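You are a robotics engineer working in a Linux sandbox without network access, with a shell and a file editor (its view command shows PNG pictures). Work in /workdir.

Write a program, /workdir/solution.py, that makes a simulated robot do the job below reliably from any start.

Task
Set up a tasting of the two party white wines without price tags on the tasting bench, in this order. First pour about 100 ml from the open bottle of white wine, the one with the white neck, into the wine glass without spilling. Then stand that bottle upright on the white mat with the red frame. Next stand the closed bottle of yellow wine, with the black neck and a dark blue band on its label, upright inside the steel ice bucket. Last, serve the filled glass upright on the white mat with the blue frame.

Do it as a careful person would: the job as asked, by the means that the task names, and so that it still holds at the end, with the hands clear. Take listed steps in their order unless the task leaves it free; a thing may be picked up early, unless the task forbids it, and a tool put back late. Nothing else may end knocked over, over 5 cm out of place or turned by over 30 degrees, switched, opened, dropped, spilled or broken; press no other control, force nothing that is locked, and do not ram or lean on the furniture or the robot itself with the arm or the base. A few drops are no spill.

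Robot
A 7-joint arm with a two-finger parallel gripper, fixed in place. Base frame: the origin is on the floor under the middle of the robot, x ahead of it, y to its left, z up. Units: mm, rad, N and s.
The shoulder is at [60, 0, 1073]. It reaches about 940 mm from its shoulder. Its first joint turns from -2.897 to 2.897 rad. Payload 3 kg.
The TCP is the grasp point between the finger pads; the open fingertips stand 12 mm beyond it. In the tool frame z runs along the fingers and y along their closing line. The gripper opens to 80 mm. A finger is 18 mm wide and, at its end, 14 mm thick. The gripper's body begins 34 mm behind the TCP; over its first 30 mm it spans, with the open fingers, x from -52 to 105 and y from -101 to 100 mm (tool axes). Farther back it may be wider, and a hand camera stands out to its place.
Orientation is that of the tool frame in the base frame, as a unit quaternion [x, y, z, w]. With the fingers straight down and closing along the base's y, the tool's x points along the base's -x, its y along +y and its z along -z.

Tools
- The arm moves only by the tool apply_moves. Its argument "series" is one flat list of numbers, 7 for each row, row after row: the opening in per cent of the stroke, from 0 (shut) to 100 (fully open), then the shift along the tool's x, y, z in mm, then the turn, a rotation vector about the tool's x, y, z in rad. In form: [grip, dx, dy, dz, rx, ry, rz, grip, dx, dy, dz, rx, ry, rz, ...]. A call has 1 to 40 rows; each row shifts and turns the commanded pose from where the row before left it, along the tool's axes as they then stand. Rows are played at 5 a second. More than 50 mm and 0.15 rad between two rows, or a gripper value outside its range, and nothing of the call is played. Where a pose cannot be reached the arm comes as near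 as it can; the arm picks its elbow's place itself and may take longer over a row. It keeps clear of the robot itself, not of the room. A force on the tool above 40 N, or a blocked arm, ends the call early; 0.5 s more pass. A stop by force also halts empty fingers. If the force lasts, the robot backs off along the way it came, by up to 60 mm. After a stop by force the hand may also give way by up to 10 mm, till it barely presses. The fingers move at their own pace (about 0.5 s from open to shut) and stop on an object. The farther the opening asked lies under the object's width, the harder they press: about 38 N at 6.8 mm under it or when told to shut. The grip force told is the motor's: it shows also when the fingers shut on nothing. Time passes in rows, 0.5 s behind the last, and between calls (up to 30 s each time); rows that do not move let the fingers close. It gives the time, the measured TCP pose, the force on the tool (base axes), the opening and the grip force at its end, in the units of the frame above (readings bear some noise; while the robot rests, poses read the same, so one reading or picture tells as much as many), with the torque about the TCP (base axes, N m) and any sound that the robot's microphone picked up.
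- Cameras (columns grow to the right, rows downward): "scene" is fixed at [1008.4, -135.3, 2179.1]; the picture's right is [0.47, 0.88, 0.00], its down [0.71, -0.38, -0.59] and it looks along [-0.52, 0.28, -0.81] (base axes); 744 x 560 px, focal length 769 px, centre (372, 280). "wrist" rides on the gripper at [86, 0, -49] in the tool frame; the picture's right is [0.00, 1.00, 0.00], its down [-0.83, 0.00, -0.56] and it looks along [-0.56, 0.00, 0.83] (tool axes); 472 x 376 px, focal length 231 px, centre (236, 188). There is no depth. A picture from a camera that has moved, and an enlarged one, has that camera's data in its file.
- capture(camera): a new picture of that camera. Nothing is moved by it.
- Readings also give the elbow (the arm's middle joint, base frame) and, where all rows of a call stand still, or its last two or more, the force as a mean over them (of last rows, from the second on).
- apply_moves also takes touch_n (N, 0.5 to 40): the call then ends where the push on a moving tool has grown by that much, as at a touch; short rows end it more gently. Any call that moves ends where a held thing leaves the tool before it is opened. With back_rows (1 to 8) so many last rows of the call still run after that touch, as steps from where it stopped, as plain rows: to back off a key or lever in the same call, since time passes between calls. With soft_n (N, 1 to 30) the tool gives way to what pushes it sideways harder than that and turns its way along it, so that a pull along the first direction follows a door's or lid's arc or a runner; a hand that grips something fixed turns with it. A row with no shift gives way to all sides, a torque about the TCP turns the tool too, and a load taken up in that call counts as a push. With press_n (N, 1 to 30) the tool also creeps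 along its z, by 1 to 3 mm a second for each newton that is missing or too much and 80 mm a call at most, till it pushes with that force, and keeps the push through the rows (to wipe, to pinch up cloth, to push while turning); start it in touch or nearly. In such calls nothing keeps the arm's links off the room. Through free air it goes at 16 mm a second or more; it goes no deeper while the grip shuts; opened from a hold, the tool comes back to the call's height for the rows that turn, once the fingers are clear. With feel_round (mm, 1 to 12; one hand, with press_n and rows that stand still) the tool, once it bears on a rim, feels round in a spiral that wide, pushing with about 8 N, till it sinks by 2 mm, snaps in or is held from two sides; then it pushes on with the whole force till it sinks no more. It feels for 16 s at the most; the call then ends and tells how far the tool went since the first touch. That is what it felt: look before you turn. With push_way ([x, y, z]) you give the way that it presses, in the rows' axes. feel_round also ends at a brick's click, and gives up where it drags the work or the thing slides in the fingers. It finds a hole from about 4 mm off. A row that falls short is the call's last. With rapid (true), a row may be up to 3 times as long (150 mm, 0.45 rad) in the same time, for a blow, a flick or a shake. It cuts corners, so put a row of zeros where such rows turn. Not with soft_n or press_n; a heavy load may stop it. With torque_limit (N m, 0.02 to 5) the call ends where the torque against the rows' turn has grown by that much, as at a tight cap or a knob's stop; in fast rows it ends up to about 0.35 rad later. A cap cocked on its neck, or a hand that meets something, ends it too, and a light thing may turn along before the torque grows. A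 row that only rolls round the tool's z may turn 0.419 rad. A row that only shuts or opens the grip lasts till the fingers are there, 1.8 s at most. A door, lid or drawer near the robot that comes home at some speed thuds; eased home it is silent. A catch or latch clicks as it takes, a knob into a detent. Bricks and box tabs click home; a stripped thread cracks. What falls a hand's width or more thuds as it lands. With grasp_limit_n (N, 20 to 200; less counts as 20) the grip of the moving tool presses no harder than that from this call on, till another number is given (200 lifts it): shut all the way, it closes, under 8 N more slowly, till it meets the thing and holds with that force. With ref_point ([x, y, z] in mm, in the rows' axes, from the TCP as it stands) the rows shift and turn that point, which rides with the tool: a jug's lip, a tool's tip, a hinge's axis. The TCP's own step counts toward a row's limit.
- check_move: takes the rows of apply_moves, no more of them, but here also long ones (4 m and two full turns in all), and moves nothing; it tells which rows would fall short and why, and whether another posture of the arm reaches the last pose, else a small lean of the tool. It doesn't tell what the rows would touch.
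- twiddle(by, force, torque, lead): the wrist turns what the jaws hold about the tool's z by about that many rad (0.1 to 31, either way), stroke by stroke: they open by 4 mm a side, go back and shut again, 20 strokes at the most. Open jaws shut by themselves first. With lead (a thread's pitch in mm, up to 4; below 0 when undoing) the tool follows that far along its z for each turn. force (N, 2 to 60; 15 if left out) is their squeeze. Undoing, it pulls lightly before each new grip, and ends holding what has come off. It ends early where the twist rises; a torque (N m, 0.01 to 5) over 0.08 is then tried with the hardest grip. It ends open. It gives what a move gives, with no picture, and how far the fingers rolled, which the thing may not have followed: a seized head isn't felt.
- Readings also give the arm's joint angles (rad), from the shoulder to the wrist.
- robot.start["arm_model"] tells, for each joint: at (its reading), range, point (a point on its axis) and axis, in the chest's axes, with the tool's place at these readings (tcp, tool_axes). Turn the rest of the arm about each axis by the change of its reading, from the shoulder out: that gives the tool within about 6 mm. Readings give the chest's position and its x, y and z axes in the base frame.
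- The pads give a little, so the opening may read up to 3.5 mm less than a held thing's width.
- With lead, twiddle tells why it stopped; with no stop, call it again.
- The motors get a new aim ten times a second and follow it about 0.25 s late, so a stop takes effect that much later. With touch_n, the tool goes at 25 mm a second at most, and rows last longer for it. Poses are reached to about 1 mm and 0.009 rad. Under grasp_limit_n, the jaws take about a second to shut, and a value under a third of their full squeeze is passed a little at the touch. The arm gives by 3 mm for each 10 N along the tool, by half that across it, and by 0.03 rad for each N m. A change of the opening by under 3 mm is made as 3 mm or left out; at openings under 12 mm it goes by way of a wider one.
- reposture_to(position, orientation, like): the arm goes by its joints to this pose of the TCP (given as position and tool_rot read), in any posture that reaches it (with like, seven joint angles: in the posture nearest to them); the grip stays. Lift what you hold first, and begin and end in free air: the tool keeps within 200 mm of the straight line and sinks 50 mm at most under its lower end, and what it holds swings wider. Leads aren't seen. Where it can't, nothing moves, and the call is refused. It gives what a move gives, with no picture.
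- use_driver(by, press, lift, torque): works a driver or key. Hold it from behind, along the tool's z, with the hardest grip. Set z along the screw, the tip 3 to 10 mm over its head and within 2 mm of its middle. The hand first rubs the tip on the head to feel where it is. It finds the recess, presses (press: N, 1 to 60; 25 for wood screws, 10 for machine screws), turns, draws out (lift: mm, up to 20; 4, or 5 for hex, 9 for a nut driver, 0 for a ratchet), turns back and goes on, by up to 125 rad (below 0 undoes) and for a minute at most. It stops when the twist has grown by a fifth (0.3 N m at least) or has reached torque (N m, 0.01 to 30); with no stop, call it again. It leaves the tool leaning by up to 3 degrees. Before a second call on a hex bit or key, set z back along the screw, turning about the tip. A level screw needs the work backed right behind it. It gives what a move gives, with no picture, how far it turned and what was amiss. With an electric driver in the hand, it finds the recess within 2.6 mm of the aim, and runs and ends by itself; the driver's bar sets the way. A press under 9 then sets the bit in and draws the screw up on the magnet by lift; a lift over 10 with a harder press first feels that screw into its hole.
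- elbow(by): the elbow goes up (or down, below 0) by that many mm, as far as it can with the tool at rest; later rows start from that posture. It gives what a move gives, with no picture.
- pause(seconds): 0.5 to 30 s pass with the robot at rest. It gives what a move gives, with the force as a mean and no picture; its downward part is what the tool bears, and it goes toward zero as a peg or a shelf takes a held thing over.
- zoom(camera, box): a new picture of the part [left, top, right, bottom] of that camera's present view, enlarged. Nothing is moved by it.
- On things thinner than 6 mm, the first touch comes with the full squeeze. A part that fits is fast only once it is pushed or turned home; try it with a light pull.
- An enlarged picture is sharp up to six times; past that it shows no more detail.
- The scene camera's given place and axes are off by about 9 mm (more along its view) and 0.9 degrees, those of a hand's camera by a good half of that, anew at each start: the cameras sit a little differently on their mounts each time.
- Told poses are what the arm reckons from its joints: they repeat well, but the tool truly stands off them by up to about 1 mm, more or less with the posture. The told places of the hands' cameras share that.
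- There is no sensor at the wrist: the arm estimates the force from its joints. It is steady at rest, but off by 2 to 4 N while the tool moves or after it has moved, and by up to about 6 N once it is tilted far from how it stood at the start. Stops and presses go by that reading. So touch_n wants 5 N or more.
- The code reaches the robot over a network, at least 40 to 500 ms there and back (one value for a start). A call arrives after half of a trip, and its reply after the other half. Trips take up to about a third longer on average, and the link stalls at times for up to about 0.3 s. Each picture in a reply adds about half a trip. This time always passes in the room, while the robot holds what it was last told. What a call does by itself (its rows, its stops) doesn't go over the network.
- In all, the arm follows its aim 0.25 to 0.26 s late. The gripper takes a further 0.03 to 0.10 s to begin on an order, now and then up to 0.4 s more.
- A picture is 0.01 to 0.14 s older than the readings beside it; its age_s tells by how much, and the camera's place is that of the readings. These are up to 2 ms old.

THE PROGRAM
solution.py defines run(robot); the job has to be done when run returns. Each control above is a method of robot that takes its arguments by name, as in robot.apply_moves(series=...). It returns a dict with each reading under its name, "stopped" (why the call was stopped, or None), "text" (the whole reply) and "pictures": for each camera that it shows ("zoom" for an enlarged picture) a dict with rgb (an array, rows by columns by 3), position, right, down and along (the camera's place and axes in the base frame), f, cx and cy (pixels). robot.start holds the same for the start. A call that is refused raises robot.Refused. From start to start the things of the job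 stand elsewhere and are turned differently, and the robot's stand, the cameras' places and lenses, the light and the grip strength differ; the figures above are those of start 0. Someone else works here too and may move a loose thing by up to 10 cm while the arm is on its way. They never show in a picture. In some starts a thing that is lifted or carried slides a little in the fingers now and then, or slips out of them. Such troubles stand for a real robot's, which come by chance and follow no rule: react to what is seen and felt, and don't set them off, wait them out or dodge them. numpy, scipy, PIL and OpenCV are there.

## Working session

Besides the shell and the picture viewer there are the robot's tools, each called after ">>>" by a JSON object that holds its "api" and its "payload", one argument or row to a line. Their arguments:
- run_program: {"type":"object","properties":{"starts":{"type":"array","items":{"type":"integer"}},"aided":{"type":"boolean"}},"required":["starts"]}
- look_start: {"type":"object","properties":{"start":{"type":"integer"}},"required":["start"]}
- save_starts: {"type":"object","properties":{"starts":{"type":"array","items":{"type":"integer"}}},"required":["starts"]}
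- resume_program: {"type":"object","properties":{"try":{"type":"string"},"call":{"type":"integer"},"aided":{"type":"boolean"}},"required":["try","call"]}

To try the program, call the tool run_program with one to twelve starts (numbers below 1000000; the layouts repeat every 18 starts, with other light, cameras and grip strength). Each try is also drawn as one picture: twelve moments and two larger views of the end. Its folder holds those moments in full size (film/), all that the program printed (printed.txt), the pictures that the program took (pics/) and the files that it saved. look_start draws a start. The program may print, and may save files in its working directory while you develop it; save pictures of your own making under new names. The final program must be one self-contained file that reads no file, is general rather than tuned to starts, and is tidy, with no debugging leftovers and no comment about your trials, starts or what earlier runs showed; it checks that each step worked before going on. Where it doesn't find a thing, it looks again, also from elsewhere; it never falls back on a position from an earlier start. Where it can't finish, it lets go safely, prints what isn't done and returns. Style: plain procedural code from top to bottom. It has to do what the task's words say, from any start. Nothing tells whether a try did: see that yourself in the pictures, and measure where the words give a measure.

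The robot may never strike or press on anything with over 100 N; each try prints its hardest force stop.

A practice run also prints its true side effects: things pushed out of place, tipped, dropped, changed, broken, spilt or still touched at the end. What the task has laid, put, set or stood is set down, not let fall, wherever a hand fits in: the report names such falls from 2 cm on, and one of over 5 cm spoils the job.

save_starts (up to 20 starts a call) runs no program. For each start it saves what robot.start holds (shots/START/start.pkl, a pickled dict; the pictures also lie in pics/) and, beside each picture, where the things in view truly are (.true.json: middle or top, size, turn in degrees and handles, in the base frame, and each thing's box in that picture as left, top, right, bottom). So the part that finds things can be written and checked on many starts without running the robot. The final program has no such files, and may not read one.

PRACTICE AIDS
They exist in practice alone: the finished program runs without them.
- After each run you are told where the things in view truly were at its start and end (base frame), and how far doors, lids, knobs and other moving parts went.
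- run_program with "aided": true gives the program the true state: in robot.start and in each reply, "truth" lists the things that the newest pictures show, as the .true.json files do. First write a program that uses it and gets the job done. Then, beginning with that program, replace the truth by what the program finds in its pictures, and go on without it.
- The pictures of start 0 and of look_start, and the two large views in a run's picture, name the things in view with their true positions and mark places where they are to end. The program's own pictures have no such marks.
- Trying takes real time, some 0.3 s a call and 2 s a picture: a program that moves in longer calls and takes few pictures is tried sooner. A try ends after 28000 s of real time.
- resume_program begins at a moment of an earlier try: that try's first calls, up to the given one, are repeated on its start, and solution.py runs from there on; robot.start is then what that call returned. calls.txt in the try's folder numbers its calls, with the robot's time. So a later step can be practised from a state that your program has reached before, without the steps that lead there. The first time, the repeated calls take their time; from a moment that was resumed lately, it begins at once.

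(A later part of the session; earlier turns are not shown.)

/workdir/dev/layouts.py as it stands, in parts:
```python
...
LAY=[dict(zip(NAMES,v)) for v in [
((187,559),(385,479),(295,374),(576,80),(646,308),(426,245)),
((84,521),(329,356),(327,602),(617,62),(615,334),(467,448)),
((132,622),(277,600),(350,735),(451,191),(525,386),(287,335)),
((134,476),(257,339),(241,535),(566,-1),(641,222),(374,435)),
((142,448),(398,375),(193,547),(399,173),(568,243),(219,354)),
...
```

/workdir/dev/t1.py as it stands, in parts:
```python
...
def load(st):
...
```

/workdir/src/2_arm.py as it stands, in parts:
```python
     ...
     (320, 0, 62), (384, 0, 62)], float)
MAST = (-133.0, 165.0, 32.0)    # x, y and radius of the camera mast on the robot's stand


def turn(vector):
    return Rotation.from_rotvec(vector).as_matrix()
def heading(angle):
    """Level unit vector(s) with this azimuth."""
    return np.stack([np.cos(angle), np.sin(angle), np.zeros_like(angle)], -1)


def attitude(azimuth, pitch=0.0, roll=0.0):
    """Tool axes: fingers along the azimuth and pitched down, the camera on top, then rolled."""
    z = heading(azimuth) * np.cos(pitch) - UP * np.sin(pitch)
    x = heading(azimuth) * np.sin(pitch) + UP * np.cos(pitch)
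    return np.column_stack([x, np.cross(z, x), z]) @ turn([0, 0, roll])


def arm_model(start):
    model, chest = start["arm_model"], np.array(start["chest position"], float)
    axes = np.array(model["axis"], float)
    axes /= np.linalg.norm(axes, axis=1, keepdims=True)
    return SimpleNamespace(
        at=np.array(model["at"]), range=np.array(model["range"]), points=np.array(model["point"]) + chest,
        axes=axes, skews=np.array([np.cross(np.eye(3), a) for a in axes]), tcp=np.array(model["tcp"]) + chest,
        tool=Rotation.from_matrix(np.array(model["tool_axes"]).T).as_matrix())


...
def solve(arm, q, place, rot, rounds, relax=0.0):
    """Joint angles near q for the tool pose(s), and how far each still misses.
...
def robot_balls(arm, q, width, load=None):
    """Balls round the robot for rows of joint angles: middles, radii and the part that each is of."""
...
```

View /workdir/pics/ortho.png

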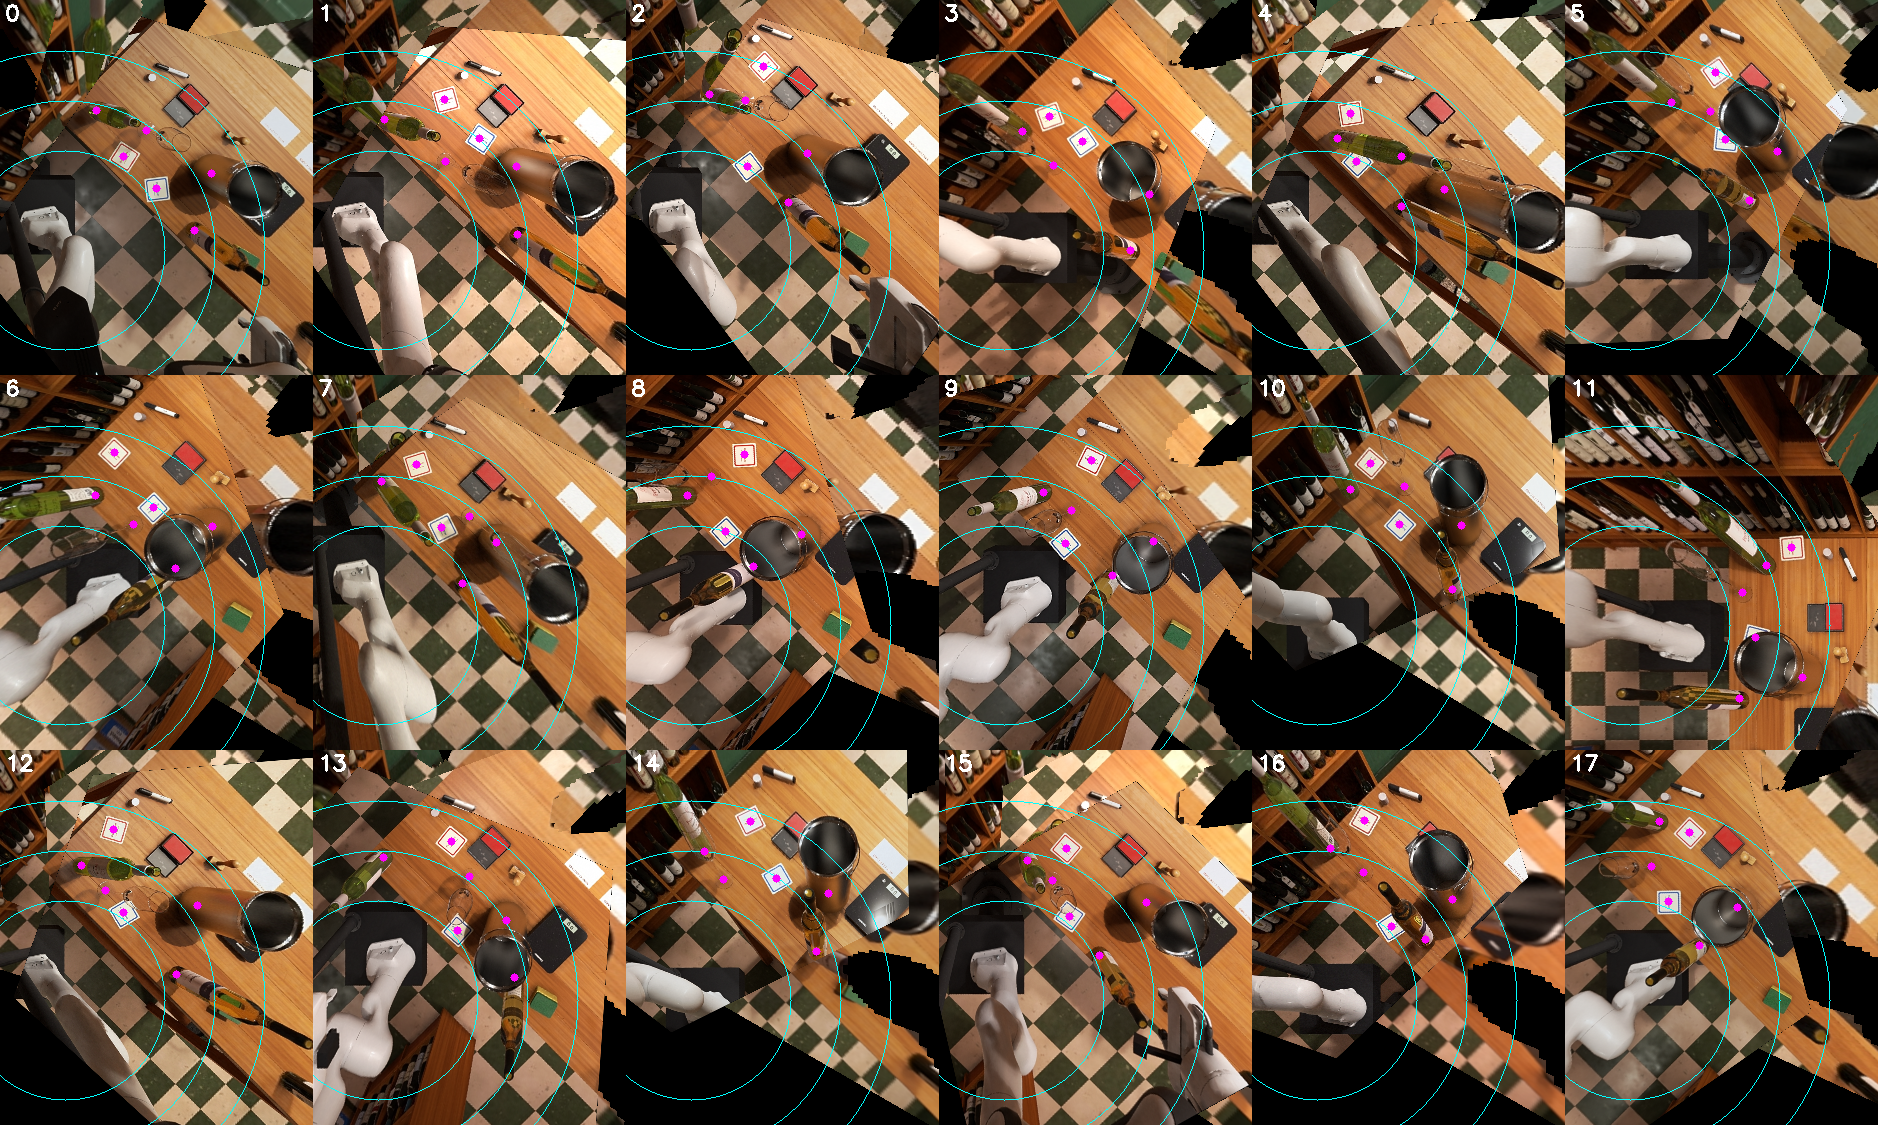

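```bash
cd /workdir && python - <<'E'
s=open('src/2_arm.py').read()
a=s.index('def attitude('); b=s.index('def arm_model')
s=s[:a]+'''def attitude(angles):
    """Tool axes for (azimuth, pitch, roll): fingers along the azimuth and pitched down, the camera on top."""
    return Rotation.from_euler("ZYX", angles).as_matrix() @ LEVEL_TOOL


def poses(point, azimuth, pitch=0.0, roll=0.0, tip=(0.0, 0.0, 0.0)):
    """Tool pose(s) (x, y, z, azimuth, pitch, roll) that put the tool frame's point tip at point."""
    angles = np.stack(np.broadcast_arrays(azimuth, pitch, roll), -1).astype(float)
    return np.concatenate([point - attitude(angles) @ np.array(tip, float), angles], -1)


def at_height(pose, z):
    """The same pose(s) at another height."""
    pose = np.array(pose, float)
    pose[..., 2] = z
    return pose


def polar(point):
    """Level distance and azimuth of point(s) from the shoulder."""
    x, y = np.moveaxis(point[..., :2] - SHOULDER, -1, 0)
    return np.hypot(x, y), np.arctan2(y, x)


'''+s[b:]
s=s.replace('''MAST = (-133.0, 165.0, 32.0)    # x, y and radius of the camera mast on the robot's stand
''','''MAST = (-133.0, 165.0, 32.0)    # x, y and radius of the camera mast on the robot's stand
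SHOULDER = np.array([60.0, 0.0])
LEVEL_TOOL = np.array([[0.0, 0.0, 1.0], [0.0, -1.0, 0.0], [1.0, 0.0, 0.0]])
''')
open('src/2_arm.py','w').write(s)
E
cat > src/5_plan.py <<'E'

# ---------------------------------------------------------------- planning

# How each thing is taken: height on it, how far beyond the TCP its axis stands, pitches of the fingers,
# the width between the fingers, and their opening on the way in and out.
GRASPS = {
    "open bottle": SimpleNamespace(height=115, depth=5, pitches=[0.0], width=72, opening=80),
    "closed bottle": SimpleNamespace(height=256, depth=0, pitches=[0.0, 0.3], width=27, opening=64),
    "glass": SimpleNamespace(height=67, depth=5, pitches=[0.0], width=6, opening=48),
}
STAND_OFF = 85                  # from a grasp back to where the fingers are clear of the thing
CARRY_HEIGHTS = (100, 230, 325)  # of a carried thing's foot over the bench
OFFSETS = np.radians(np.arange(-120, 121, 7.5))  # of the fingers' azimuth from the line out from the shoulder
POUR_TILTS = np.radians([66, 82, 100])
LIMIT = 1e3                     # cost of a route that can't be taken


def gaps(job, q, width, load, target):
    """For rows of joint angles: the room left to each obstacle, and how far low parts stray into the clutter."""
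    middles, radii, parts = robot_balls(job.arm, q, width, load)
    radii = radii + 12 * (parts == "arm")
    under = middles[..., 2] - radii - job.bench
    room = [under[:, parts != "load"].min(1) + 4,
            (np.linalg.norm(middles[..., :2] - MAST[:2], axis=-1) - radii - MAST[2]).min(1) - 15,
            (polar(middles)[0] - radii)[:, parts != "arm"].min(1) - 130]
    for name, foot in job.at.items():
        if name in SHAPES and (load is None or name != load.name):
            counted = {"hand": name != target or load is not None, "load": name != target, "arm": True}
            wide, top = np.array(SHAPES[name]["solids"]).T[:, :, None, None]
            across = np.linalg.norm(middles[..., :2] - foot[:2], axis=-1) - wide
            above = middles[..., 2] - foot[2] - top
            apart = np.hypot(np.maximum(across, 0), np.maximum(above, 0)) + np.minimum(np.maximum(across, above), 0)
            room.append((apart - radii)[..., [counted[part] for part in parts]].min((0, 2)))
    stray = np.clip((85 - under) / 30, 0, 1) * (polar(middles)[0] + radii - 700)
    return np.stack(room, 1), stray[:, parts != "load"].max(1)


def follow(job, q, route, width, load=None, target=None):
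    """Take the arm's model along a batch of routes: the joint angles at their ends, and their costs."""
    room, stray, play, worst = np.inf, 0.0, np.inf, 0.0
    for start, end in zip(route, route[1:]):
        span = abs(end - start).reshape(-1, 6).max(0)
        count = int(max(span[:3].max() / 40, span[3:].max() / 0.2)) + 1
        for share in np.arange(1, count + 1) / count:
            pose = np.broadcast_to(start + (end - start) * share, (len(q), 6))
            q, miss = solve(job.arm, q, pose[:, :3], attitude(pose[:, 3:]), 3)
            here, astray = gaps(job, q, width, load, target)
            room, stray, worst = np.minimum(room, here), np.maximum(stray, astray), np.maximum(worst, miss)
            play = np.minimum(play, np.minimum(q - job.arm.range[:, 0], job.arm.range[:, 1] - q).min(1))
            play = np.minimum(play, q[:, 3] - 0.55)
    cost = 4 * np.exp(-np.maximum(room, -30) / 10).sum(1) + 2 * np.exp(-play / 0.12) + stray / 150
    return q, cost + LIMIT * ((room.min(1) < 2) | (worst > 0.004))


def cheapest(routes, q, cost):
    best = cost.argmin()
    return SimpleNamespace(route=[np.broadcast_to(pose, (len(cost), 6))[best] for pose in routes],
                           q=q[best], cost=cost[best])


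def backed(pose):
    """Grasp pose(s) drawn level back until the fingers are clear."""
    return pose - np.concatenate([STAND_OFF * heading(pose[..., 3]), np.zeros_like(pose[..., 3:])], -1)


def way_up(job, pose):
    """From pose(s) straight up over all things, then in to where the arm can change its posture."""
    distance, bearing = polar(pose)
    perch = at_height(pose, job.bench + 510)
    perch[..., :3] += heading(bearing) * (np.clip(distance, 500, 580) - distance)[..., None]
    return [at_height(pose, job.bench + 400), perch]


def held_at_grasp(name, pitch):
    """A thing's foot and axis in the tool frame when it is taken as planned."""
    axis = attitude([0, pitch, 0]).T @ UP
    return SimpleNamespace(name=name, axis=axis, foot=GRASPS[name].depth * UP - GRASPS[name].height * axis)


def plan_pick(job, name, side, pitch):
    """The best way down to a thing with the fingers turned to one side; its route starts at the perch."""
    grasp, foot = GRASPS[name], job.at[name]
    offsets = np.repeat(OFFSETS[OFFSETS * side > 0], 3)
    swivels = np.tile([-0.5, 0.0, 0.5], len(offsets) // 3)
    bearing = polar(foot)[1]
    hold = poses(foot, bearing + offsets, pitch, tip=held_at_grasp(name, pitch).foot)
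    seeds = np.array([bearing, 0.4, 0, 1.8, 1.6 * side, 1.5, 0.65 * side]) + swivels[:, None] * [-1, 0, 2, 0, 0, 0, 0]
    q, _ = solve(job.arm, seeds, hold[:, :3], attitude(hold[:, 3:]), 25, relax=0.03)
    route = [hold, backed(hold), *way_up(job, backed(hold))]
    top, first = follow(job, q, route[:2], grasp.opening, target=name)
    top, second = follow(job, top, route[1:], grasp.opening)
    plan = cheapest(route[::-1], q, first + second)
    plan.entry = top[(first + second).argmin()]
    return plan


def carry_options(job, pose, load, goal, copies=1):
    """Azimuths to arrive with at goal, each with TCP heights to carry the load at."""
    azimuths = polar(goal)[1] + OFFSETS
    azimuths += np.round((pose[3] - azimuths) / (2 * np.pi)) * 2 * np.pi
    heights = job.bench + np.array(CARRY_HEIGHTS) - (attitude([0, pose[4], 0]) @ load.foot)[2]
    azimuths, heights, copy = np.meshgrid(azimuths[abs(azimuths - pose[3]) < 2.4], heights, np.arange(copies))
    return azimuths.ravel(), heights.ravel(), copy.ravel()


def over_glass(job, load, azimuth, tilt):
    """Pose(s) that hold the open bottle's lip over the glass at this tilt, whose sign is the way it rolls."""
    side = np.sign(tilt)
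    lip = load.foot + 293 * load.axis
    over = 205 + 15 + 2 * np.maximum(0, 82 - np.degrees(abs(tilt)))
    point = job.at["glass"] + np.multiply.outer(over, UP) + heading(azimuth + side * np.pi / 2) * 10
    pose = poses(point, azimuth, 0.0, tilt, tip=lip)
    pose[..., :3] -= attitude(pose[..., 3:])[..., 1] * 11 * np.asarray(side)[..., None]
    return pose


def plan_pour(job, q, pose, load):
    """The best way from pose to the glass; its route ends with the bottle upright beside the glass."""
    azimuths, heights, copy = carry_options(job, pose, load, job.at["glass"], 2)
    tilted = [over_glass(job, load, azimuths, (1 - 2 * copy) * tilt) for tilt in POUR_TILTS]
    beside = at_height(tilted[0], heights) * [1, 1, 1, 1, 1, 0]
    route = [pose, at_height(np.tile(pose, (len(heights), 1)), heights), beside]
    width = GRASPS[load.name].width
    q, first = follow(job, np.tile(q, (len(heights), 1)), route, width, load)
    _, second = follow(job, q, [beside, *tilted], width, load)
    plan = cheapest(route, q, first + second + (heights - job.bench) / 1000)
    plan.side = 1 - 2 * copy[(first + second + (heights - job.bench) / 1000).argmin()]
    return plan


def plan_place(job, q, pose, load, goal):
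    """The best way from pose to set the load down on goal and to leave; its route ends where it stands."""
    grasp, spot = GRASPS[load.name], job.at[goal] + (4.0 if goal == "bucket" else MAT_TOP) * UP
    azimuths, heights, _ = carry_options(job, pose, load, spot)
    down = poses(spot, azimuths, np.arctan2(-load.axis[2], load.axis[0]), tip=load.foot)
    route = [pose, at_height(np.tile(pose, (len(heights), 1)), heights), at_height(down, heights), down]
    q, cost = follow(job, np.tile(q, (len(heights), 1)), route[:3], grasp.width, load)
    q, more = follow(job, q, route[2:], grasp.width, load, goal)
    after = SimpleNamespace(**{**vars(job), "at": {**job.at, load.name: spot}})
    clear, most = follow(after, q, [down, backed(down)], grasp.opening, target=load.name)
    _, last = follow(after, clear, [backed(down), *way_up(job, backed(down))], grasp.opening)
    return cheapest(route, q, cost + more + most + last + (heights - job.bench) / 1000)


def plan_step(job, name, goal, pour):
    """The way to pick a thing that makes the whole step cheapest."""
    best = None
    for side in (-1, 1):
        for pitch in GRASPS[name].pitches:
            pick = plan_pick(job, name, side, pitch)
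            pick.total, last, load = pick.cost, pick, held_at_grasp(name, pitch)
            if pour:
                last = plan_pour(job, last.q, last.route[-1], load)
                pick.total += last.cost
            last = plan_place(job, last.q, last.route[-1], load, goal)
            pick.total += last.cost
            if best is None or pick.total < best.total:
                best = pick
    return best
E
cat > dev/t5.py <<'E'
import sys,glob,pickle,time
for f in ('1_head','2_arm','3_vision','5_plan'): exec(open(f'src/{f}.py').read())
exec(open('dev/layouts.py').read())
np.set_printoptions(precision=2,suppress=True,linewidth=190)
s=pickle.load(open('shots/0/start.pkl','rb'))
def mk(k):
    return SimpleNamespace(arm=arm_model(s),bench=930.,at={n:np.array([*p,930.]) for n,p in LAY[k].items()},load=None)
def rel(p,f): return int(round(np.degrees((p[3]-polar(f)[1]+np.pi)%(2*np.pi)-np.pi)))
def show(job,name,goal,pour):
    out=[]
    for side in (-1,1):
      for pitch in GRASPS[name].pitches:
        p=plan_pick(job,name,side,pitch); o=f'{rel(p.route[-1],job.at[name])}:{p.cost:.1f}'; load=held_at_grasp(name,pitch); l=p
        if pour:
            l=plan_pour(job,l.q,l.route[-1],load); o+=f' P{rel(l.route[-1],job.at["glass"])},{l.side},{l.route[-1][2]-930:.0f}:{l.cost:.1f}'
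        l=plan_place(job,l.q,l.route[-1],load,goal); o+=f' >{rel(l.route[-1],job.at[goal])},{l.route[1][2]-930:.0f}:{l.cost:.1f}'
        out.append(o)
    return ' | '.join(out)
if __name__=='__main__':
  print(arm_model(s).range)
  for k in range(18):
    job=mk(k); t=time.time()
    for name,goal,pour in (('open bottle','red mat',True),('closed bottle','bucket',False),('glass','blue mat',False)):
        print(k,name[:3],show(job,name,goal,pour)); job.at[name]=job.at[goal]
    print('%.1fs'%(time.time()-t))
E
python dev/t5.py
```

```text
[[-2.86  2.86]
 [-1.73  1.73]
 [-2.86  2.86]
 [ 0.1   3.04]
 [-2.86  2.86]
 [-0.58  3.12]
 [-3.65  2.08]]
0 ope -30:0.4 P-90,-1,215:2.7 >-60,215:0.8 | 15:0.8 P45,1,215:3.3 >60,215:1.1
0 clo -38:0.3 >-22,581:2.9 | -45:0.1 >-15,581:1.1 | 75:0.1 >45,581:2.6 | 83:0.1 >75,486:1.6
0 gla -90:1.3 >-22,392:2049.3 | 45:1089.0 >67,297:1082.3
2.0s
1 ope -15:2.3 P-22,1,215:3.1 >-38,215:1.1 | 105:0.4 P-120,-1,215:3.0 >-60,215:0.8
1 clo -38:0.2 >-15,581:3.3 | -52:0.1 >-15,581:1.1 | 67:0.1 >45,581:2.6 | 75:0.1 >75,486:1.5
1 gla -90:1.0 >-30,297:4.5 | 52:1.1 >15,297:2047.5
1.9s
2 ope -22:0.5 P-75,-1,345:3.1 >-75,345:2016.1 | 15:2.3 P67,1,215:2008.7 >67,440:3172.4
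2 clo -60:0.2 >-45,581:2.6 | -82:0.1 >-52,581:1.0 | 90:0.1 >52,581:2.6 | 90:0.1 >75,581:1.4
2 gla -68:1.0 >-112,297:1.8 | 15:1.8 >52,297:3.5
2.1s
3 ope -98:3.2 P-82,1,215:2.7 >-75,215:0.7 | 112:1.1 P120,-1,215:3.5 >97,215:0.8
3 clo -52:0.3 >-22,581:2.7 | -68:0.1 >-38,581:1.0 | 83:0.1 >52,581:2.6 | 83:0.1 >67,581:1.4
3 gla -90:3.9 >-15,297:5.4 | 60:1.1 >38,297:2.3
1.8s
4 ope -98:2.1 P-52,1,215:2.7 >-82,215:0.9 | 30:3.7 P22,1,440:1003.0 >15,440:2.4
4 clo -68:0.4 >-22,581:3.4 | -75:0.1 >-45,581:1.2 | 82:0.1 >67,581:2.7 | 90:0.1 >75,581:1.4
4 gla -45:1.3 >-45,392:2033.6 | 15:4.7 >60,167:6.3
1.9s
5 ope -22:0.3 P-30,1,215:2.8 >-68,345:2.4 | 15:1.1 P45,1,345:4.2 >7,345:3255.9
5 clo -60:0.1 >-30,581:2.5 | -68:0.1 >-30,581:1.0 | 75:0.1 >38,581:2.7 | 83:0.1 >67,486:1.6
5 gla -30:0.9 >-60,297:1.7 | 30:0.9 >22,297:2.5
2.0s
6 ope -38:0.5 P-22,1,215:2.7 >-15,345:2149.5 | 7:1005.8 P52,1,440:1008.9 >7,345:3108.5
6 clo -38:0.7 >-15,581:3.1 | -60:0.1 >-38,581:1.2 | 83:0.1 >38,581:2.6 | 90:0.1 >67,486:1.6
6 gla -90:0.9 >-68,297:2.4 | 60:0.8 >22,297:2.1
1.9s
7 ope -30:0.6 P-90,-1,215:2.8 >-15,215:2073.2 | 45:0.2 P30,1,345:3.8 >22,345:1.3
7 clo -75:0.1 >-45,581:3.6 | -82:0.1 >-38,581:1.2 | 90:0.1 >60,581:2.6 | 97:0.1 >75,581:1.3
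7 gla -52:0.9 >-75,297:4.6 | 7:2088.0 >30,392:1090.7
1.8s
8 ope -15:4.5 P-60,-1,215:3.4 >-90,345:3155.1 | 15:2.5 P60,-1,440:3.4 >22,345:2019.4
8 clo -75:0.2 >-52,581:2.6 | -75:0.2 >-60,581:1.1 | 90:0.1 >60,581:2.6 | 90:0.1 >75,581:1.3
8 gla -22:1.5 >-120,392:1007.7 | 30:1.0 >52,392:3.6
1.9s
9 ope -38:0.3 P-15,1,215:2.7 >-82,440:2101.5 | 7:1014.3 P45,1,440:1036.6 >22,345:3243.1
9 clo -60:0.2 >-30,581:2.6 | -68:0.1 >-30,581:1.0 | 83:0.1 >45,581:2.6 | 90:0.1 >67,486:1.6
9 gla -90:0.8 >-105,167:1.7 | 45:0.9 >75,167:1.8
1.9s
10 ope -38:0.3 P-75,-1,215:2.7 >-15,215:2032.8 | 38:0.3 P30,1,345:3.4 >15,345:2028.4
10 clo -52:0.1 >-30,581:2.5 | -60:0.1 >-22,581:1.0 | 67:0.1 >45,581:2.6 | 75:0.1 >67,486:1.6
10 gla -22:1.6 >-60,297:3.0 | 22:1.2 >45,297:2.2
2.0s
11 ope -83:0.1 P-60,1,215:2.6 >-52,215:0.4 | 105:1009.3 P113,-1,215:4.6 >67,215:1.1
11 clo -45:0.2 >-45,581:2.7 | -60:0.1 >-38,581:1.1 | 75:0.1 >52,581:2.8 | 83:0.1 >60,486:1.7
11 gla -90:0.8 >-82,297:1.6 | 67:0.8 >60,297:1.7
1.9s
12 ope -38:0.7 P-30,1,215:3.4 >-45,440:3251.2 | 105:1083.6 P113,-1,215:1082.9 >75,215:2074.0
12 clo -68:0.2 >-22,581:2.6 | -75:0.1 >-38,581:1.0 | 83:0.1 >45,581:2.6 | 90:0.1 >75,486:1.5
12 gla -90:1.0 >-105,167:1.7 | 60:0.9 >67,297:2.0
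1.9s
13 ope -30:0.5 P-82,-1,215:2.8 >-90,440:2106.2 | 45:0.1 P30,1,215:4.4 >7,440:3197.6
13 clo -45:0.3 >-30,581:2.6 | -45:0.1 >-38,581:1.1 | 67:0.1 >52,581:2.6 | 83:0.1 >67,581:1.4
13 gla -30:0.9 >-90,297:1.9 | 7:2009.1 >52,297:1015.4
2.1s
14 ope -75:1.7 P-75,1,215:2.7 >-60,440:2118.1 | 105:1012.3 P98,-1,215:1041.5 >45,215:3.4
14 clo -52:0.1 >-30,581:2.5 | -60:0.1 >-30,581:1.0 | 75:0.1 >38,581:2.7 | 83:0.1 >67,486:1.6
14 gla -90:1.2 >-68,167:1.8 | 60:0.8 >22,297:3.0
1.9s
15 ope -38:0.5 P-15,1,215:3.3 >-112,215:3180.1 | 120:2076.4 P97,-1,345:1084.1 >52,345:2165.9
15 clo -60:0.2 >-22,581:2.7 | -82:0.1 >-30,581:1.0 | 90:0.1 >45,581:2.6 | 90:0.1 >67,486:1.6
15 gla -82:1.0 >-90,167:2.1 | 60:0.8 >75,297:1.7
1.9s
16 ope -22:0.6 P-7,1,215:3.3 >-52,345:5.4 | 113:2030.7 P97,-1,345:1021.5 >75,215:2011.1
16 clo -52:0.1 >-30,581:2.6 | -68:0.1 >-38,581:1.1 | 83:0.1 >38,581:2.6 | 90:0.1 >67,486:1.6
16 gla -82:1.0 >-105,167:1.7 | 52:0.9 >75,392:1.8
1.8s
17 ope -75:2.0 P-82,1,345:3.0 >-75,440:2110.9 | 83:3.6 P83,-1,345:2.8 >22,345:1013.7
17 clo -75:0.2 >-45,581:2.6 | -75:0.1 >-60,581:1.1 | 90:0.1 >60,581:2.6 | 90:0.1 >75,581:1.3
17 gla -30:1.7 >-45,392:2011.4 | 30:1.3 >45,297:4.7
1.8s
```

```bash
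cd /workdir && cat > dev/t6.py <<'E'
exec(open('dev/t5.py').read().split("if __name__")[0])
def static(job,name,goal,height,pitch,depth):
    foot=job.at[goal]; b=polar(foot)[1]; offs=np.radians(np.arange(-150,151,15)); out=[]
    axis=attitude([0,pitch,0]).T@UP; load=SimpleNamespace(name=name,axis=axis,foot=depth*UP-height*axis)
    for o in offs:
        hold=poses(foot,b+o,pitch,tip=load.foot); rng=np.random.default_rng(0)
        q,m=solve(job.arm,rng.uniform(*job.arm.range.T,(80,7)),hold[:3],attitude(hold[3:]),50,relax=0.02)
        play=np.minimum(q-job.arm.range[:,0],job.arm.range[:,1]-q).min(1)
        ok=(m<0.004)&(play>0.1)
        if not ok.any(): out.append('  --  '); continue
        r,_=gaps(job,q[ok],72,load,goal); i=r.min(1).argmax()
        names=['be','ma','ba']+[n[:2] for n in job.at if n in SHAPES and n!=name]
        out.append('%4d'%r[i].min()+names[r[i].argmin()])
    return ' '.join(out)
if __name__=='__main__':
  print('      ',' '.join('%6d'%a for a in range(-150,151,15)))
  for k in (2,6,8,9,10,12,13,14,15,17):
    job=mk(k)
    for h,p in ((115,0),(160,0),(256,0.3)):
        print('%2d %3d'%(k,h),static(job,'open bottle','red mat',h,p,5))
E
python dev/t6.py
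```

```text
         -150   -135   -120   -105    -90    -75    -60    -45    -30    -15      0     15     30     45     60     75     90    105    120    135    150
 2 115   --     --     --     --     --     -2gl  -36gl  -39gl  -51gl  -62gl   --    -56gl  -54gl  -26gl   -3gl   -3bu   --     --     --     --     --  
 2 160   --     --     --     --     --     -2gl  -36gl  -39gl  -51gl  -62gl   --    -56gl  -54gl  -26gl   -3gl   -4bu   --     --     --     --     --  
 2 256   --     --     --     --     --     47gl   39gl   16gl   12gl   39gl   39gl   42gl   42gl   42gl   47gl   50be   --     --     --     --     --  
 6 115   --     --     --     --     30be   43be   50be   50be   50be    5gl   --    -14gl  -36gl  -29gl  -22gl   20gl    3gl   --     --     --     --  
 6 160   --     --     --     --     50be   50be   50be   50be   50be    3gl   --      0gl  -36gl  -27gl  -24gl   18gl   30gl   --     --     --     --  
 6 256   --     --     --     --     50be   50be   50be   50be   50be   46gl   50be   50be   50be   50be   50be   50be   50be   --     --     --     --  
 8 115   --     --     --     --    -38gl  -43gl  -44gl  -69gl  -61gl  -61gl   --    -20gl    1gl    2bu    2bu   -2bu   14bu   --     --     --     --  
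 8 160   --     --     --     --    -38gl  -43gl  -44gl  -69gl  -61gl  -61gl   --    -20gl    1gl    2bu    2bu   -2bu   13bu   --     --     --     --  
 8 256   --     --     --     --     35gl   19gl   17gl   32gl   39gl   44gl   42gl   43gl   49gl   50be   50be   50be   45cl   --     --     --     --  
 9 115   --     --     --     --     19be   36be   36gl  -13gl  -56gl  -54gl   --    -57gl  -30gl  -21gl   17bu   22bu   13bu   --     --     --     --  
 9 160   --     --     --     --     50be   50be   36gl  -14gl  -50gl  -14gl   --    -57gl  -17gl  -23gl   17bu   22bu   13bu   --     --     --     --  
 9 256   --     --     --     --     50be   50be   50be   23gl    5gl   50be   50be   50be   50be   50be   50be   50be   50be   --     --     --     --  
10 115   --     --     --     26be   41be   50be   50be   50be   50be   38gl   --    -16gl  -37gl  -48gl  -46gl  -86gl  -44gl  -64gl   --     --     --  
10 160   --     --     --     50be   50be   50be   50be   50be   50be   38gl   --    -16gl  -37gl  -48gl  -46gl  -86gl  -42gl  -64gl   --     --     --  
10 256   --     --     --     50be   50be   50be   50be   50be   50be   50be   50be   46gl   43gl   45gl   41gl   40gl   41gl   44gl   --     --     --  
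12 115   --     --     --      3be   33be   45be   40gl   -2gl  -52gl  -58gl   --    -64gl  -12gl  -18gl   26gl   50be   50be   32gl   --     --     --  
12 160   --     --     --     42be   50be   50be   41ma   -3gl  -54gl  -38ma   --    -64gl   -2gl  -21gl   23gl   50be   50be   41bu   --     --     --  
12 256   --     --     --     --     50be   50be   50be   34gl   11gl   36gl   50be   50be   50be   50be   50be   50be   50be   --     --     --     --  
13 115   --     --     --     14be   36be   47be   50be   48gl   23gl    0gl   --    -39gl  -44gl  -67gl  -64gl  -58gl  -50gl  -18gl   --     --     --  
13 160   --     --     --     50be   50be   50be   50be   48gl   23gl    0gl   --    -39gl  -44gl  -67gl  -64gl  -58gl  -50gl  -18gl   --     --     --  
13 256   --     --     --     --     50be   50be   50be   50be   50be   49gl   43gl   43gl   43gl   40gl   40gl   44gl   42gl   --     --     --     --  
14 115   --     --     --     --     15gl    3gl   -2ma  -60gl  -78gl  -55gl   --      2gl   17gl   41gl   34bu   39bu   30bu   --     --     --     --  
14 160   --     --     --     --     34ma   14gl   -3gl  -62gl  -53gl  -51gl   --      2gl   30gl   37gl   34bu   39bu   30bu   --     --     --     --  
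14 256   --     --     --     --     50be   50be   35gl    0gl    3gl   36gl   50be   50be   50be   50be   50be   50be   50be   --     --     --     --  
15 115   --     --     --     38be   19gl   -5gl  -26gl  -58gl  -59gl  -51gl   --    -47gl  -62gl  -43gl  -21gl   -5bu    0bu   -3bu   --     --     --  
15 160   --     --     --     45gl   19gl   -5gl  -26gl  -58gl  -59gl  -51gl   --    -47gl  -62gl  -43gl  -21gl   -5bu    0bu   -5bu   --     --     --  
15 256   --     --     --     50be   50be   46gl   42gl   38gl   34gl   33gl   30gl   33gl   42gl   42gl   42gl   47gl   50be   50be   --     --     --  
17 115   --     --     --     -6be    9ma  -28gl  -67gl  -79gl  -86gl  -44gl   --     -9gl    6bu  -34bu  -34bu  -39bu  -18bu  -61cl   --     --     --  
17 160   --     --     --     14gl    7gl  -28gl  -67gl  -60gl  -86gl  -44gl   --     -9gl    6bu  -34bu  -34bu  -39bu  -19bu  -64cl   --     --     --  
17 256   --     --     --     --     38gl   17gl    4gl    5gl   34gl   50be   50be   50be   50be   50be   50be   50be   50be   --     --     --     --  
```

```bash
cd /workdir && cat > dev/t7.py <<'E'
exec(open('dev/t5.py').read().split("if __name__")[0])
def trace(job,q,route,width,load=None,target=None):
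    q=q[None]
    names=['be','ma','ba']+[n[:2] for n in job.at if n in SHAPES and (load is None or n!=load.name)]
    for start,end in zip(route,route[1:]):
        span=abs(end-start); count=int(max(span[:3].max()/40,span[3:].max()/0.2))+1; w=0; R=1e9
        for s in np.arange(1,count+1)/count:
            pose=(start+(end-start)*s)[None]; q,m=solve(job.arm,q,pose[:,:3],attitude(pose[:,3:]),3); w=max(w,m[0])
            R=np.minimum(R,gaps(job,q,width,load,target)[0][0])
        print('   ',end,q[0],'miss %.3f'%w,'%d'%R.min(),names[R.argmin()])
    return q[0]
if __name__=='__main__':
  for k,off in ((6,-60),(10,-60),(13,-60),(9,-75)):
    job=mk(k); name='open bottle'; load=held_at_grasp(name,0)
    p=plan_pick(job,name,-1,0); l=plan_pour(job,p.q,p.route[-1],load); print(k,p.q,l.q)
    pose=l.route[-1]; down=poses(job.at['red mat'],polar(job.at['red mat'])[1]+np.radians(off),0,tip=load.foot)
    q=trace(job,l.q,[pose,at_height(pose,1275),at_height(down,1275),down],72,load,'red mat')
    job.at[name]=job.at['red mat']
    q=trace(job,q,[down,backed(down)],80,None,name)
    q=trace(job,q,[backed(down),*way_up(job,backed(down))],80)
E
python dev/t7.py
```

```text
6 [ 2.36 -0.06 -0.74  2.59 -2.14  1.26 -0.52] [ 2.31 -0.19 -0.79  2.42 -2.09  1.19 -0.8 ]
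    [ 232.46  549.17 1275.      0.58    0.      0.  ] [ 2.29 -0.4  -0.71  2.3  -2.02  1.19 -1.14] miss 0.000 50 be
    [ 252.15  687.79 1275.      0.25    0.      0.  ] [ 2.24  0.39 -0.86  1.62 -1.42  1.11 -1.23] miss 0.000 -39 ma
    [ 252.15  687.79 1045.      0.25    0.      0.  ] [ 2.18  0.7  -0.78  1.76 -1.41  1.05 -0.82] miss 0.000 -47 ma
    [ 169.69  667.16 1045.      0.25    0.      0.  ] [ 2.32  0.64 -0.74  1.83 -1.36  1.19 -0.83] miss 0.000 -79 ma
    [ 169.69  667.16 1330.      0.25    0.      0.  ] [ 2.41  0.29 -0.84  1.61 -1.41  1.3  -1.33] miss 0.000 -83 ma
    [ 154.1   572.32 1440.      0.25    0.      0.  ] [ 2.63 -0.12 -0.79  1.73 -1.66  1.6  -1.49] miss 0.000 -12 ma
10 [ 2.34  0.02 -0.76  2.51 -2.13  1.2  -0.5 ] [ 2.21 -0.14 -0.8   2.39 -1.55  1.74 -0.84]
    [ 352.89  388.3  1275.     -0.3     0.     -0.  ] [ 2.19 -0.36 -0.7   2.27 -1.67  1.9  -1.14] miss 0.000 50 be
    [ 268.11  646.98 1275.      0.21    0.      0.  ] [ 2.23  0.24 -0.8   1.76 -1.53  1.21 -1.19] miss 0.000 -17 ma
    [ 268.11  646.98 1045.      0.21    0.      0.  ] [ 2.15  0.58 -0.73  1.89 -1.49  1.12 -0.76] miss 0.000 -43 ma
    [ 184.9   629.59 1045.      0.21    0.      0.  ] [ 2.29  0.52 -0.68  1.95 -1.42  1.27 -0.78] miss 0.000 -76 ma
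    [ 184.9   629.59 1330.      0.21    0.      0.  ] [ 2.39  0.14 -0.75  1.74 -1.51  1.41 -1.3 ] miss 0.000 -73 ma
    [ 172.87  568.91 1440.      0.21    0.      0.  ] [ 2.48 -0.11 -0.69  1.73 -1.64  1.59 -1.49] miss 0.000 16 ma
13 [ 2.48  0.01 -0.75  2.51 -2.32  1.11 -0.44] [ 2.24 -0.16 -0.8   2.4  -1.39  1.93 -0.8 ]
    [ 335.54  340.68 1275.     -0.51    0.     -0.  ] [ 2.22 -0.37 -0.68  2.27 -1.56  2.13 -1.1 ] miss 0.000 50 be
    [ 347.02  635.53 1275.      0.09    0.      0.  ] [ 2.14  0.33 -0.87  1.69 -1.46  1.14 -1.21] miss 0.000 -11 ma
    [ 347.02  635.53 1045.      0.09    0.      0.  ] [ 2.06  0.65 -0.78  1.82 -1.44  1.07 -0.79] miss 0.000 -18 ma
    [ 262.39  627.63 1045.      0.09    0.      0.  ] [ 2.2   0.59 -0.75  1.89 -1.37  1.21 -0.8 ] miss 0.000 -49 ma
    [ 262.39  627.63 1330.      0.09    0.      0.  ] [ 2.31  0.22 -0.85  1.67 -1.46  1.34 -1.31] miss 0.000 -52 ma
    [ 238.01  552.01 1440.      0.09    0.      0.  ] [ 2.47 -0.12 -0.79  1.73 -1.65  1.6  -1.49] miss 0.000 7 ma
9 [ 2.31  0.01 -0.76  2.52 -2.13  1.21 -0.51] [ 2.31 -0.15 -0.79  2.38 -2.24  1.03 -0.72]
    [ 201.04  581.52 1275.      0.78    0.      0.  ] [ 2.29 -0.36 -0.73  2.25 -2.11  0.98 -1.09] miss 0.000 50 be
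    [ 404.13  660.12 1275.     -0.23    0.      0.  ] [ 1.89  0.72 -0.85  1.22 -1.09  1.32 -1.41] miss 0.000 -13 ma
    [ 404.13  660.12 1045.     -0.23    0.      0.  ] [ 1.88  0.94 -0.77  1.39 -1.06  1.26 -1.06] miss 0.000 6 ma
    [ 321.27  679.1  1045.     -0.23    0.      0.  ] [ 1.97  0.95 -0.73  1.35 -1.01  1.4  -1.08] miss 0.000 -10 ma
    [ 321.27  679.1  1330.     -0.23    0.      0.  ] [ 1.95  0.74 -0.82  1.03 -1.05  1.49 -1.55] miss 0.000 -12 ma
    [ 268.26  541.32 1440.     -0.23    0.      0.  ] [ 2.46  0.17 -0.97  1.51 -1.43  1.71 -1.53] miss 0.000 -33 ma
```

```bash
cd /workdir && python - <<'E'
s=open('src/5_plan.py').read()
s=s.replace('''def plan_pick(job, name, side, pitch):''','''def plan_pick(job, name, side, pitch, swivel):''')
s=s.replace('''    offsets = np.repeat(OFFSETS[OFFSETS * side > 0], 3)
    swivels = np.tile([-0.5, 0.0, 0.5], len(offsets) // 3)
''','''    offsets = OFFSETS[OFFSETS * side > 0]
''')
s=s.replace('''    seeds = np.array([bearing, 0.4, 0, 1.8, 1.6 * side, 1.5, 0.65 * side]) + swivels[:, None] * [-1, 0, 2, 0, 0, 0, 0]
    q, _ = solve(job.arm, seeds, hold[:, :3], attitude(hold[:, 3:]), 25, relax=0.03)
''','''    seed = [bearing - 0.4 * side - swivel, 0.4, swivel, 1.8, 1.6 * side, 1.5, 0.65 * side]
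    q, _ = solve(job.arm, np.tile(seed, (len(hold), 1)), hold[:, :3], attitude(hold[:, 3:]), 20)
''')
open('src/5_plan.py','w').write(s)
s=open('dev/t5.py').read()
s=s.replace('''      for pitch in GRASPS[name].pitches:
        p=plan_pick(job,name,side,pitch); o=f'{rel''','''      for sw in (-0.6,0,0.6):
        pitch=GRASPS[name].pitches[-1]
        p=plan_pick(job,name,side,pitch,sw); tot=p.cost; o=f'[{p.q[2]:.1f}] {rel''')
s=s.replace('''{l.cost:.1f}'
        l=plan_place''','''{l.cost:.1f}'; tot+=l.cost
        l=plan_place''')
s=s.replace('''        out.append(o)
    return ' | '.join(out)''','''        out.append((tot+l.cost,o))
    return ' | '.join(o for t,o in sorted(out)[:3])''')
s=s.replace("print(k,name[:3],show(job,name,goal,pour));","name=='closed bottle' or print(k,name[:3],show(job,name,goal,pour));").replace("    print('%.1fs'%(time.time()-t))\n","")
open('dev/t5.py','w').write(s)
E
python dev/t5.py
```

```text
[[-2.86  2.86]
 [-1.73  1.73]
 [-2.86  2.86]
 [ 0.1   3.04]
 [-2.86  2.86]
 [-0.58  3.12]
 [-3.65  2.08]]
0 ope [-0.8] -30:0.4 P-90,-1,215:2.7 >-60,215:0.8 | [-0.1] -30:0.4 P-82,-1,215:2.7 >-60,215:1.0 | [0.5] -22:1.0 P-38,1,215:2.8 >-90,440:1.1
0 gla [-0.0] -90:1.6 >-22,392:2039.1 | [0.5] -90:1.4 >-22,392:2053.3 | [-0.5] 45:1089.0 >67,297:1082.2
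1 ope [0.0] 105:0.4 P-120,-1,215:2.9 >-52,215:0.7 | [-0.5] 105:0.4 P-113,-1,215:3.4 >-38,345:1.5 | [-0.1] -15:2.5 P-30,1,215:3.1 >-38,215:1.4
1 gla [0.6] -82:0.9 >-30,297:2.1 | [0.0] -52:1.2 >-30,297:2.1 | [-0.6] -52:1.2 >-30,167:2.3
2 ope [0.5] -22:0.9 P-30,1,215:2.8 >-75,345:2013.3 | [-0.1] -22:0.6 P-75,-1,440:3.2 >-75,345:2018.4 | [-0.8] -15:1.3 P-75,-1,440:3.6 >-75,345:3072.6
2 gla [0.5] -38:0.9 >-120,167:1.8 | [-0.1] -22:1.1 >-120,392:2.4 | [0.2] 15:1.8 >52,297:3.5
3 ope [0.0] 112:1.1 P120,-1,215:3.5 >97,215:0.8 | [0.6] 112:1.2 P120,-1,215:3.5 >97,215:0.8 | [-0.5] 112:1.2 P120,-1,215:3.5 >97,215:0.9
3 gla [-0.1] 67:1.1 >38,167:2.2 | [-0.7] 60:1.1 >38,297:2.3 | [0.1] -45:5.4 >-15,297:5.4
4 ope [-0.6] 30:3.7 P45,1,345:4.5 >15,345:2.2 | [0.1] 30:4.2 P30,1,345:5.1 >15,440:2.5 | [0.6] -98:1009.8 P-68,1,215:3.4 >-22,345:1.4
4 gla [-0.5] 15:5.2 >60,297:6.3 | [0.1] 15:5.8 >52,297:6.8 | [-0.0] -45:1.3 >-98,392:11.9
5 ope [0.5] -22:0.4 P-22,1,215:2.8 >-68,345:2.1 | [-0.1] -22:0.3 P-75,-1,215:2.8 >-60,440:3.1 | [-0.8] -22:0.4 P-75,-1,440:3.0 >-60,440:1010.7
5 gla [0.5] -52:0.9 >-75,297:1.6 | [-0.1] -30:0.9 >-68,297:1.7 | [0.1] 30:0.9 >22,297:2.5
6 ope [-0.1] -30:0.8 P-15,1,215:2.7 >-22,215:2.0 | [0.5] -22:2.3 P-15,1,215:2.8 >-38,215:0.7 | [0.8] 7:1007.5 P30,1,345:1013.8 >75,345:5.0
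6 gla [0.6] -82:0.9 >-52,167:1.8 | [-0.6] 60:0.8 >22,297:2.1 | [-0.0] 60:0.8 >22,297:2.2
7 ope [-0.6] 45:0.2 P38,1,345:3.2 >22,345:1.3 | [-0.1] -22:0.7 P-15,1,215:2.8 >-22,215:1.9 | [0.1] 45:0.2 P30,1,215:4.1 >22,345:1.7
7 gla [0.6] -52:1.0 >-82,167:4.5 | [-0.1] -45:1.0 >-52,297:4.7 | [-0.7] -38:1.2 >-52,297:4.9
8 ope [0.1] 15:2.5 P52,-1,440:3.4 >22,345:2019.8 | [-0.5] 15:3.5 P38,1,215:3.7 >22,345:2021.9 | [0.8] 22:3.6 P7,-1,345:8.8 >22,345:2026.7
8 gla [0.1] 30:1.0 >52,392:3.6 | [-0.5] 30:1.0 >52,392:3.8 | [0.7] 22:1.9 >52,392:4.2
9 ope [-0.1] -38:0.4 P-15,1,215:2.7 >-60,345:1.6 | [0.5] -22:1.2 P-38,1,215:3.1 >-68,215:1.2 | [-0.7] -38:0.3 P-15,1,215:2.7 >-82,440:2098.2
9 gla [0.6] -90:0.9 >-112,167:1.7 | [-0.6] 45:0.9 >75,297:1.7 | [0.0] 45:0.9 >75,297:1.7
10 ope [-0.1] -30:0.5 P-75,-1,215:2.7 >-22,345:1.3 | [0.5] -22:1.4 P-30,1,215:2.7 >-38,215:0.6 | [-0.7] -38:0.3 P-75,-1,215:2.7 >-15,215:2023.9
10 gla [0.1] 22:1.2 >45,297:2.2 | [-0.5] 22:1.2 >45,297:2.3 | [-0.1] -22:1.6 >-52,297:3.1
11 ope [-0.6] -83:0.1 P-60,1,215:2.6 >-52,215:0.4 | [-0.0] -83:0.1 P-60,1,215:2.6 >-52,215:0.4 | [0.5] -83:0.1 P-60,1,215:2.6 >-60,215:0.5
11 gla [0.0] -90:0.8 >-82,297:1.6 | [0.6] -90:0.8 >-82,297:1.6 | [-0.6] -90:0.8 >-75,297:1.6
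12 ope [0.5] -22:5.3 P-82,1,215:1010.0 >-68,215:1.2 | [-0.1] -30:1.2 P-15,1,215:4.9 >-52,215:2037.4 | [-0.7] -38:0.7 P-30,1,215:3.4 >-45,440:3251.3
12 gla [-0.0] 60:0.9 >67,297:2.0 | [-0.6] 60:0.9 >67,297:2.0 | [0.6] -90:1.4 >-105,167:1.9
13 ope [-0.1] -22:0.7 P-82,-1,215:2.8 >-30,440:1.7 | [0.5] -15:4.4 P-45,1,215:3.2 >-52,215:0.5 | [-0.8] -30:0.5 P-82,-1,215:2.8 >-90,440:2106.9
13 gla [-0.1] -30:0.9 >-90,297:1.9 | [0.5] -30:1.0 >-98,167:2.0 | [-0.7] -22:1.0 >-60,297:2.3
14 ope [-0.1] -38:4.0 P-7,1,440:1012.4 >-68,345:1022.7 | [0.6] 105:1012.4 P98,-1,215:1041.5 >38,345:2.5 | [0.0] 105:1012.4 P98,-1,215:1041.5 >38,345:3.2
14 gla [-0.0] 60:0.8 >22,297:3.0 | [-0.6] 60:0.8 >22,297:3.0 | [-0.0] -38:2.5 >-30,297:2.0
15 ope [0.5] -22:2.5 P-68,1,215:1007.6 >-90,345:2.6 | [-0.1] -30:0.6 P-15,1,215:4.0 >-82,440:1018.1 | [-0.7] -38:0.5 P-15,1,215:3.3 >-112,215:3179.3
15 gla [-0.6] 60:0.8 >75,297:1.7 | [0.0] 60:0.8 >75,297:1.7 | [0.6] 60:1.2 >75,167:1.8
16 ope [0.5] -22:1.6 P-52,1,215:3.2 >-60,215:1.3 | [-0.1] -22:0.5 P-7,1,345:3.3 >-45,345:2023.8 | [-0.8] -22:0.6 P-15,1,440:3.4 >-7,440:3251.1
16 gla [-0.6] 52:0.9 >75,297:1.7 | [0.0] 52:0.9 >75,297:1.7 | [0.6] -75:1.4 >-105,167:1.7
17 ope [-0.5] 83:4.7 P83,-1,345:2.8 >22,345:1015.0 | [0.5] -68:2.6 P-90,1,215:3.6 >-82,345:2097.4 | [0.1] 60:2013.3 P75,-1,345:4.7 >22,345:1023.4
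17 gla [0.1] 30:1.3 >45,392:4.4 | [-0.6] 30:1.3 >45,392:4.5 | [0.5] -22:3.4 >-120,167:3.6
```

```bash
cd /workdir && cat > dev/p7.py <<'E'
def run(robot):
    import pickle
    np.set_printoptions(precision=2,suppress=True,linewidth=190)
    arm=arm_model(robot.start); S={'r':robot.start}; log=[]
    job=SimpleNamespace(arm=arm,bench=930.,at={},load=None)
    def rep(pose,seed):
        q,_=solve(arm,np.array([seed]),pose[None,:3],attitude(pose[None,3:]),25)
        S['r']=r=robot.reposture_to(position=pose[:3].tolist(),orientation=Rotation.from_matrix(attitude(pose[3:])).as_quat().tolist(),like=q[0].tolist())
        print('rep want',q[0],'got',np.array(r['joint angles']),r['time_s']); S['p']=pose
    def go(pose):
        r=S['r']; q0=np.array(r['joint angles']); p0=np.array(r['position']); R0=Rotation.from_quat(r['tool_rot']).as_matrix()
        n=int(max(abs(pose-S['p'])[:3].max()/25,abs(pose-S['p'])[3:].max()/0.1))+1; rows=[]
        for s in np.arange(1,n+1)/n:
            v=S['p']+(pose-S['p'])*s; R=attitude(v[3:]); rows+=[100,*(R0.T@(v[:3]-p0)),*Rotation.from_matrix(R0.T@R).as_rotvec()]; p0,R0=v[:3],R
        qp,c=follow(job,q0[None],[S['p'],pose],80)
        S['r']=r=robot.apply_moves(series=[float(v) for v in rows]); q=np.array(r['joint angles'])
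        print('go pred',qp[0],'got',q,'mast %.0f/%.0f'%(gaps(job,qp,80,None,None)[0][0,1],gaps(job,q[None],80,None,None)[0][0,1]),'miss %.0f'%np.linalg.norm(np.array(r['position'])-pose[:3]),r['time_s'],[l for l in r['text'].split('\n') if 'reach' in l or 'body' in l])
        log.append((S['p'],pose,q0,q)); S['p']=pose
    A=np.array([330,480,1400,0.3,0,0.])
    for sw in (0.6,-0.7):
        rep(A,[1.1+0.4-sw,0.2,sw,1.8,-1.6,1.5,-0.65])
        go(np.array([450,300,1300,-0.3,0,0.])); go(np.array([450,300,1300,-0.3,0,1.3])); go(np.array([450,300,1300,-0.3,0,0.]))
        go(np.array([252,688,1300,0.25,0,0.])); go(np.array([170,667,1300,0.25,0,0.])); go(A)
    for by in (30,30,-40,100):
        r=robot.elbow(by=by); S['r']=r; print('elbow',by,np.array(r['joint angles']),r['elbow'],r['position'],r['time_s'])
    go(np.array([450,300,1300,-0.3,0,0.])); go(A)
    for by in (-40,-40):
        r=robot.elbow(by=by); S['r']=r; print('elbow',by,np.array(r['joint angles']),r['elbow'],r['position'],r['time_s'])
    go(np.array([450,300,1300,-0.3,0,0.])); go(A)
    pickle.dump(log,open('log.pkl','wb'))
E
cat src/1_head.py src/2_arm.py src/5_plan.py dev/p7.py > solution.py
```

```text
(no output)
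```

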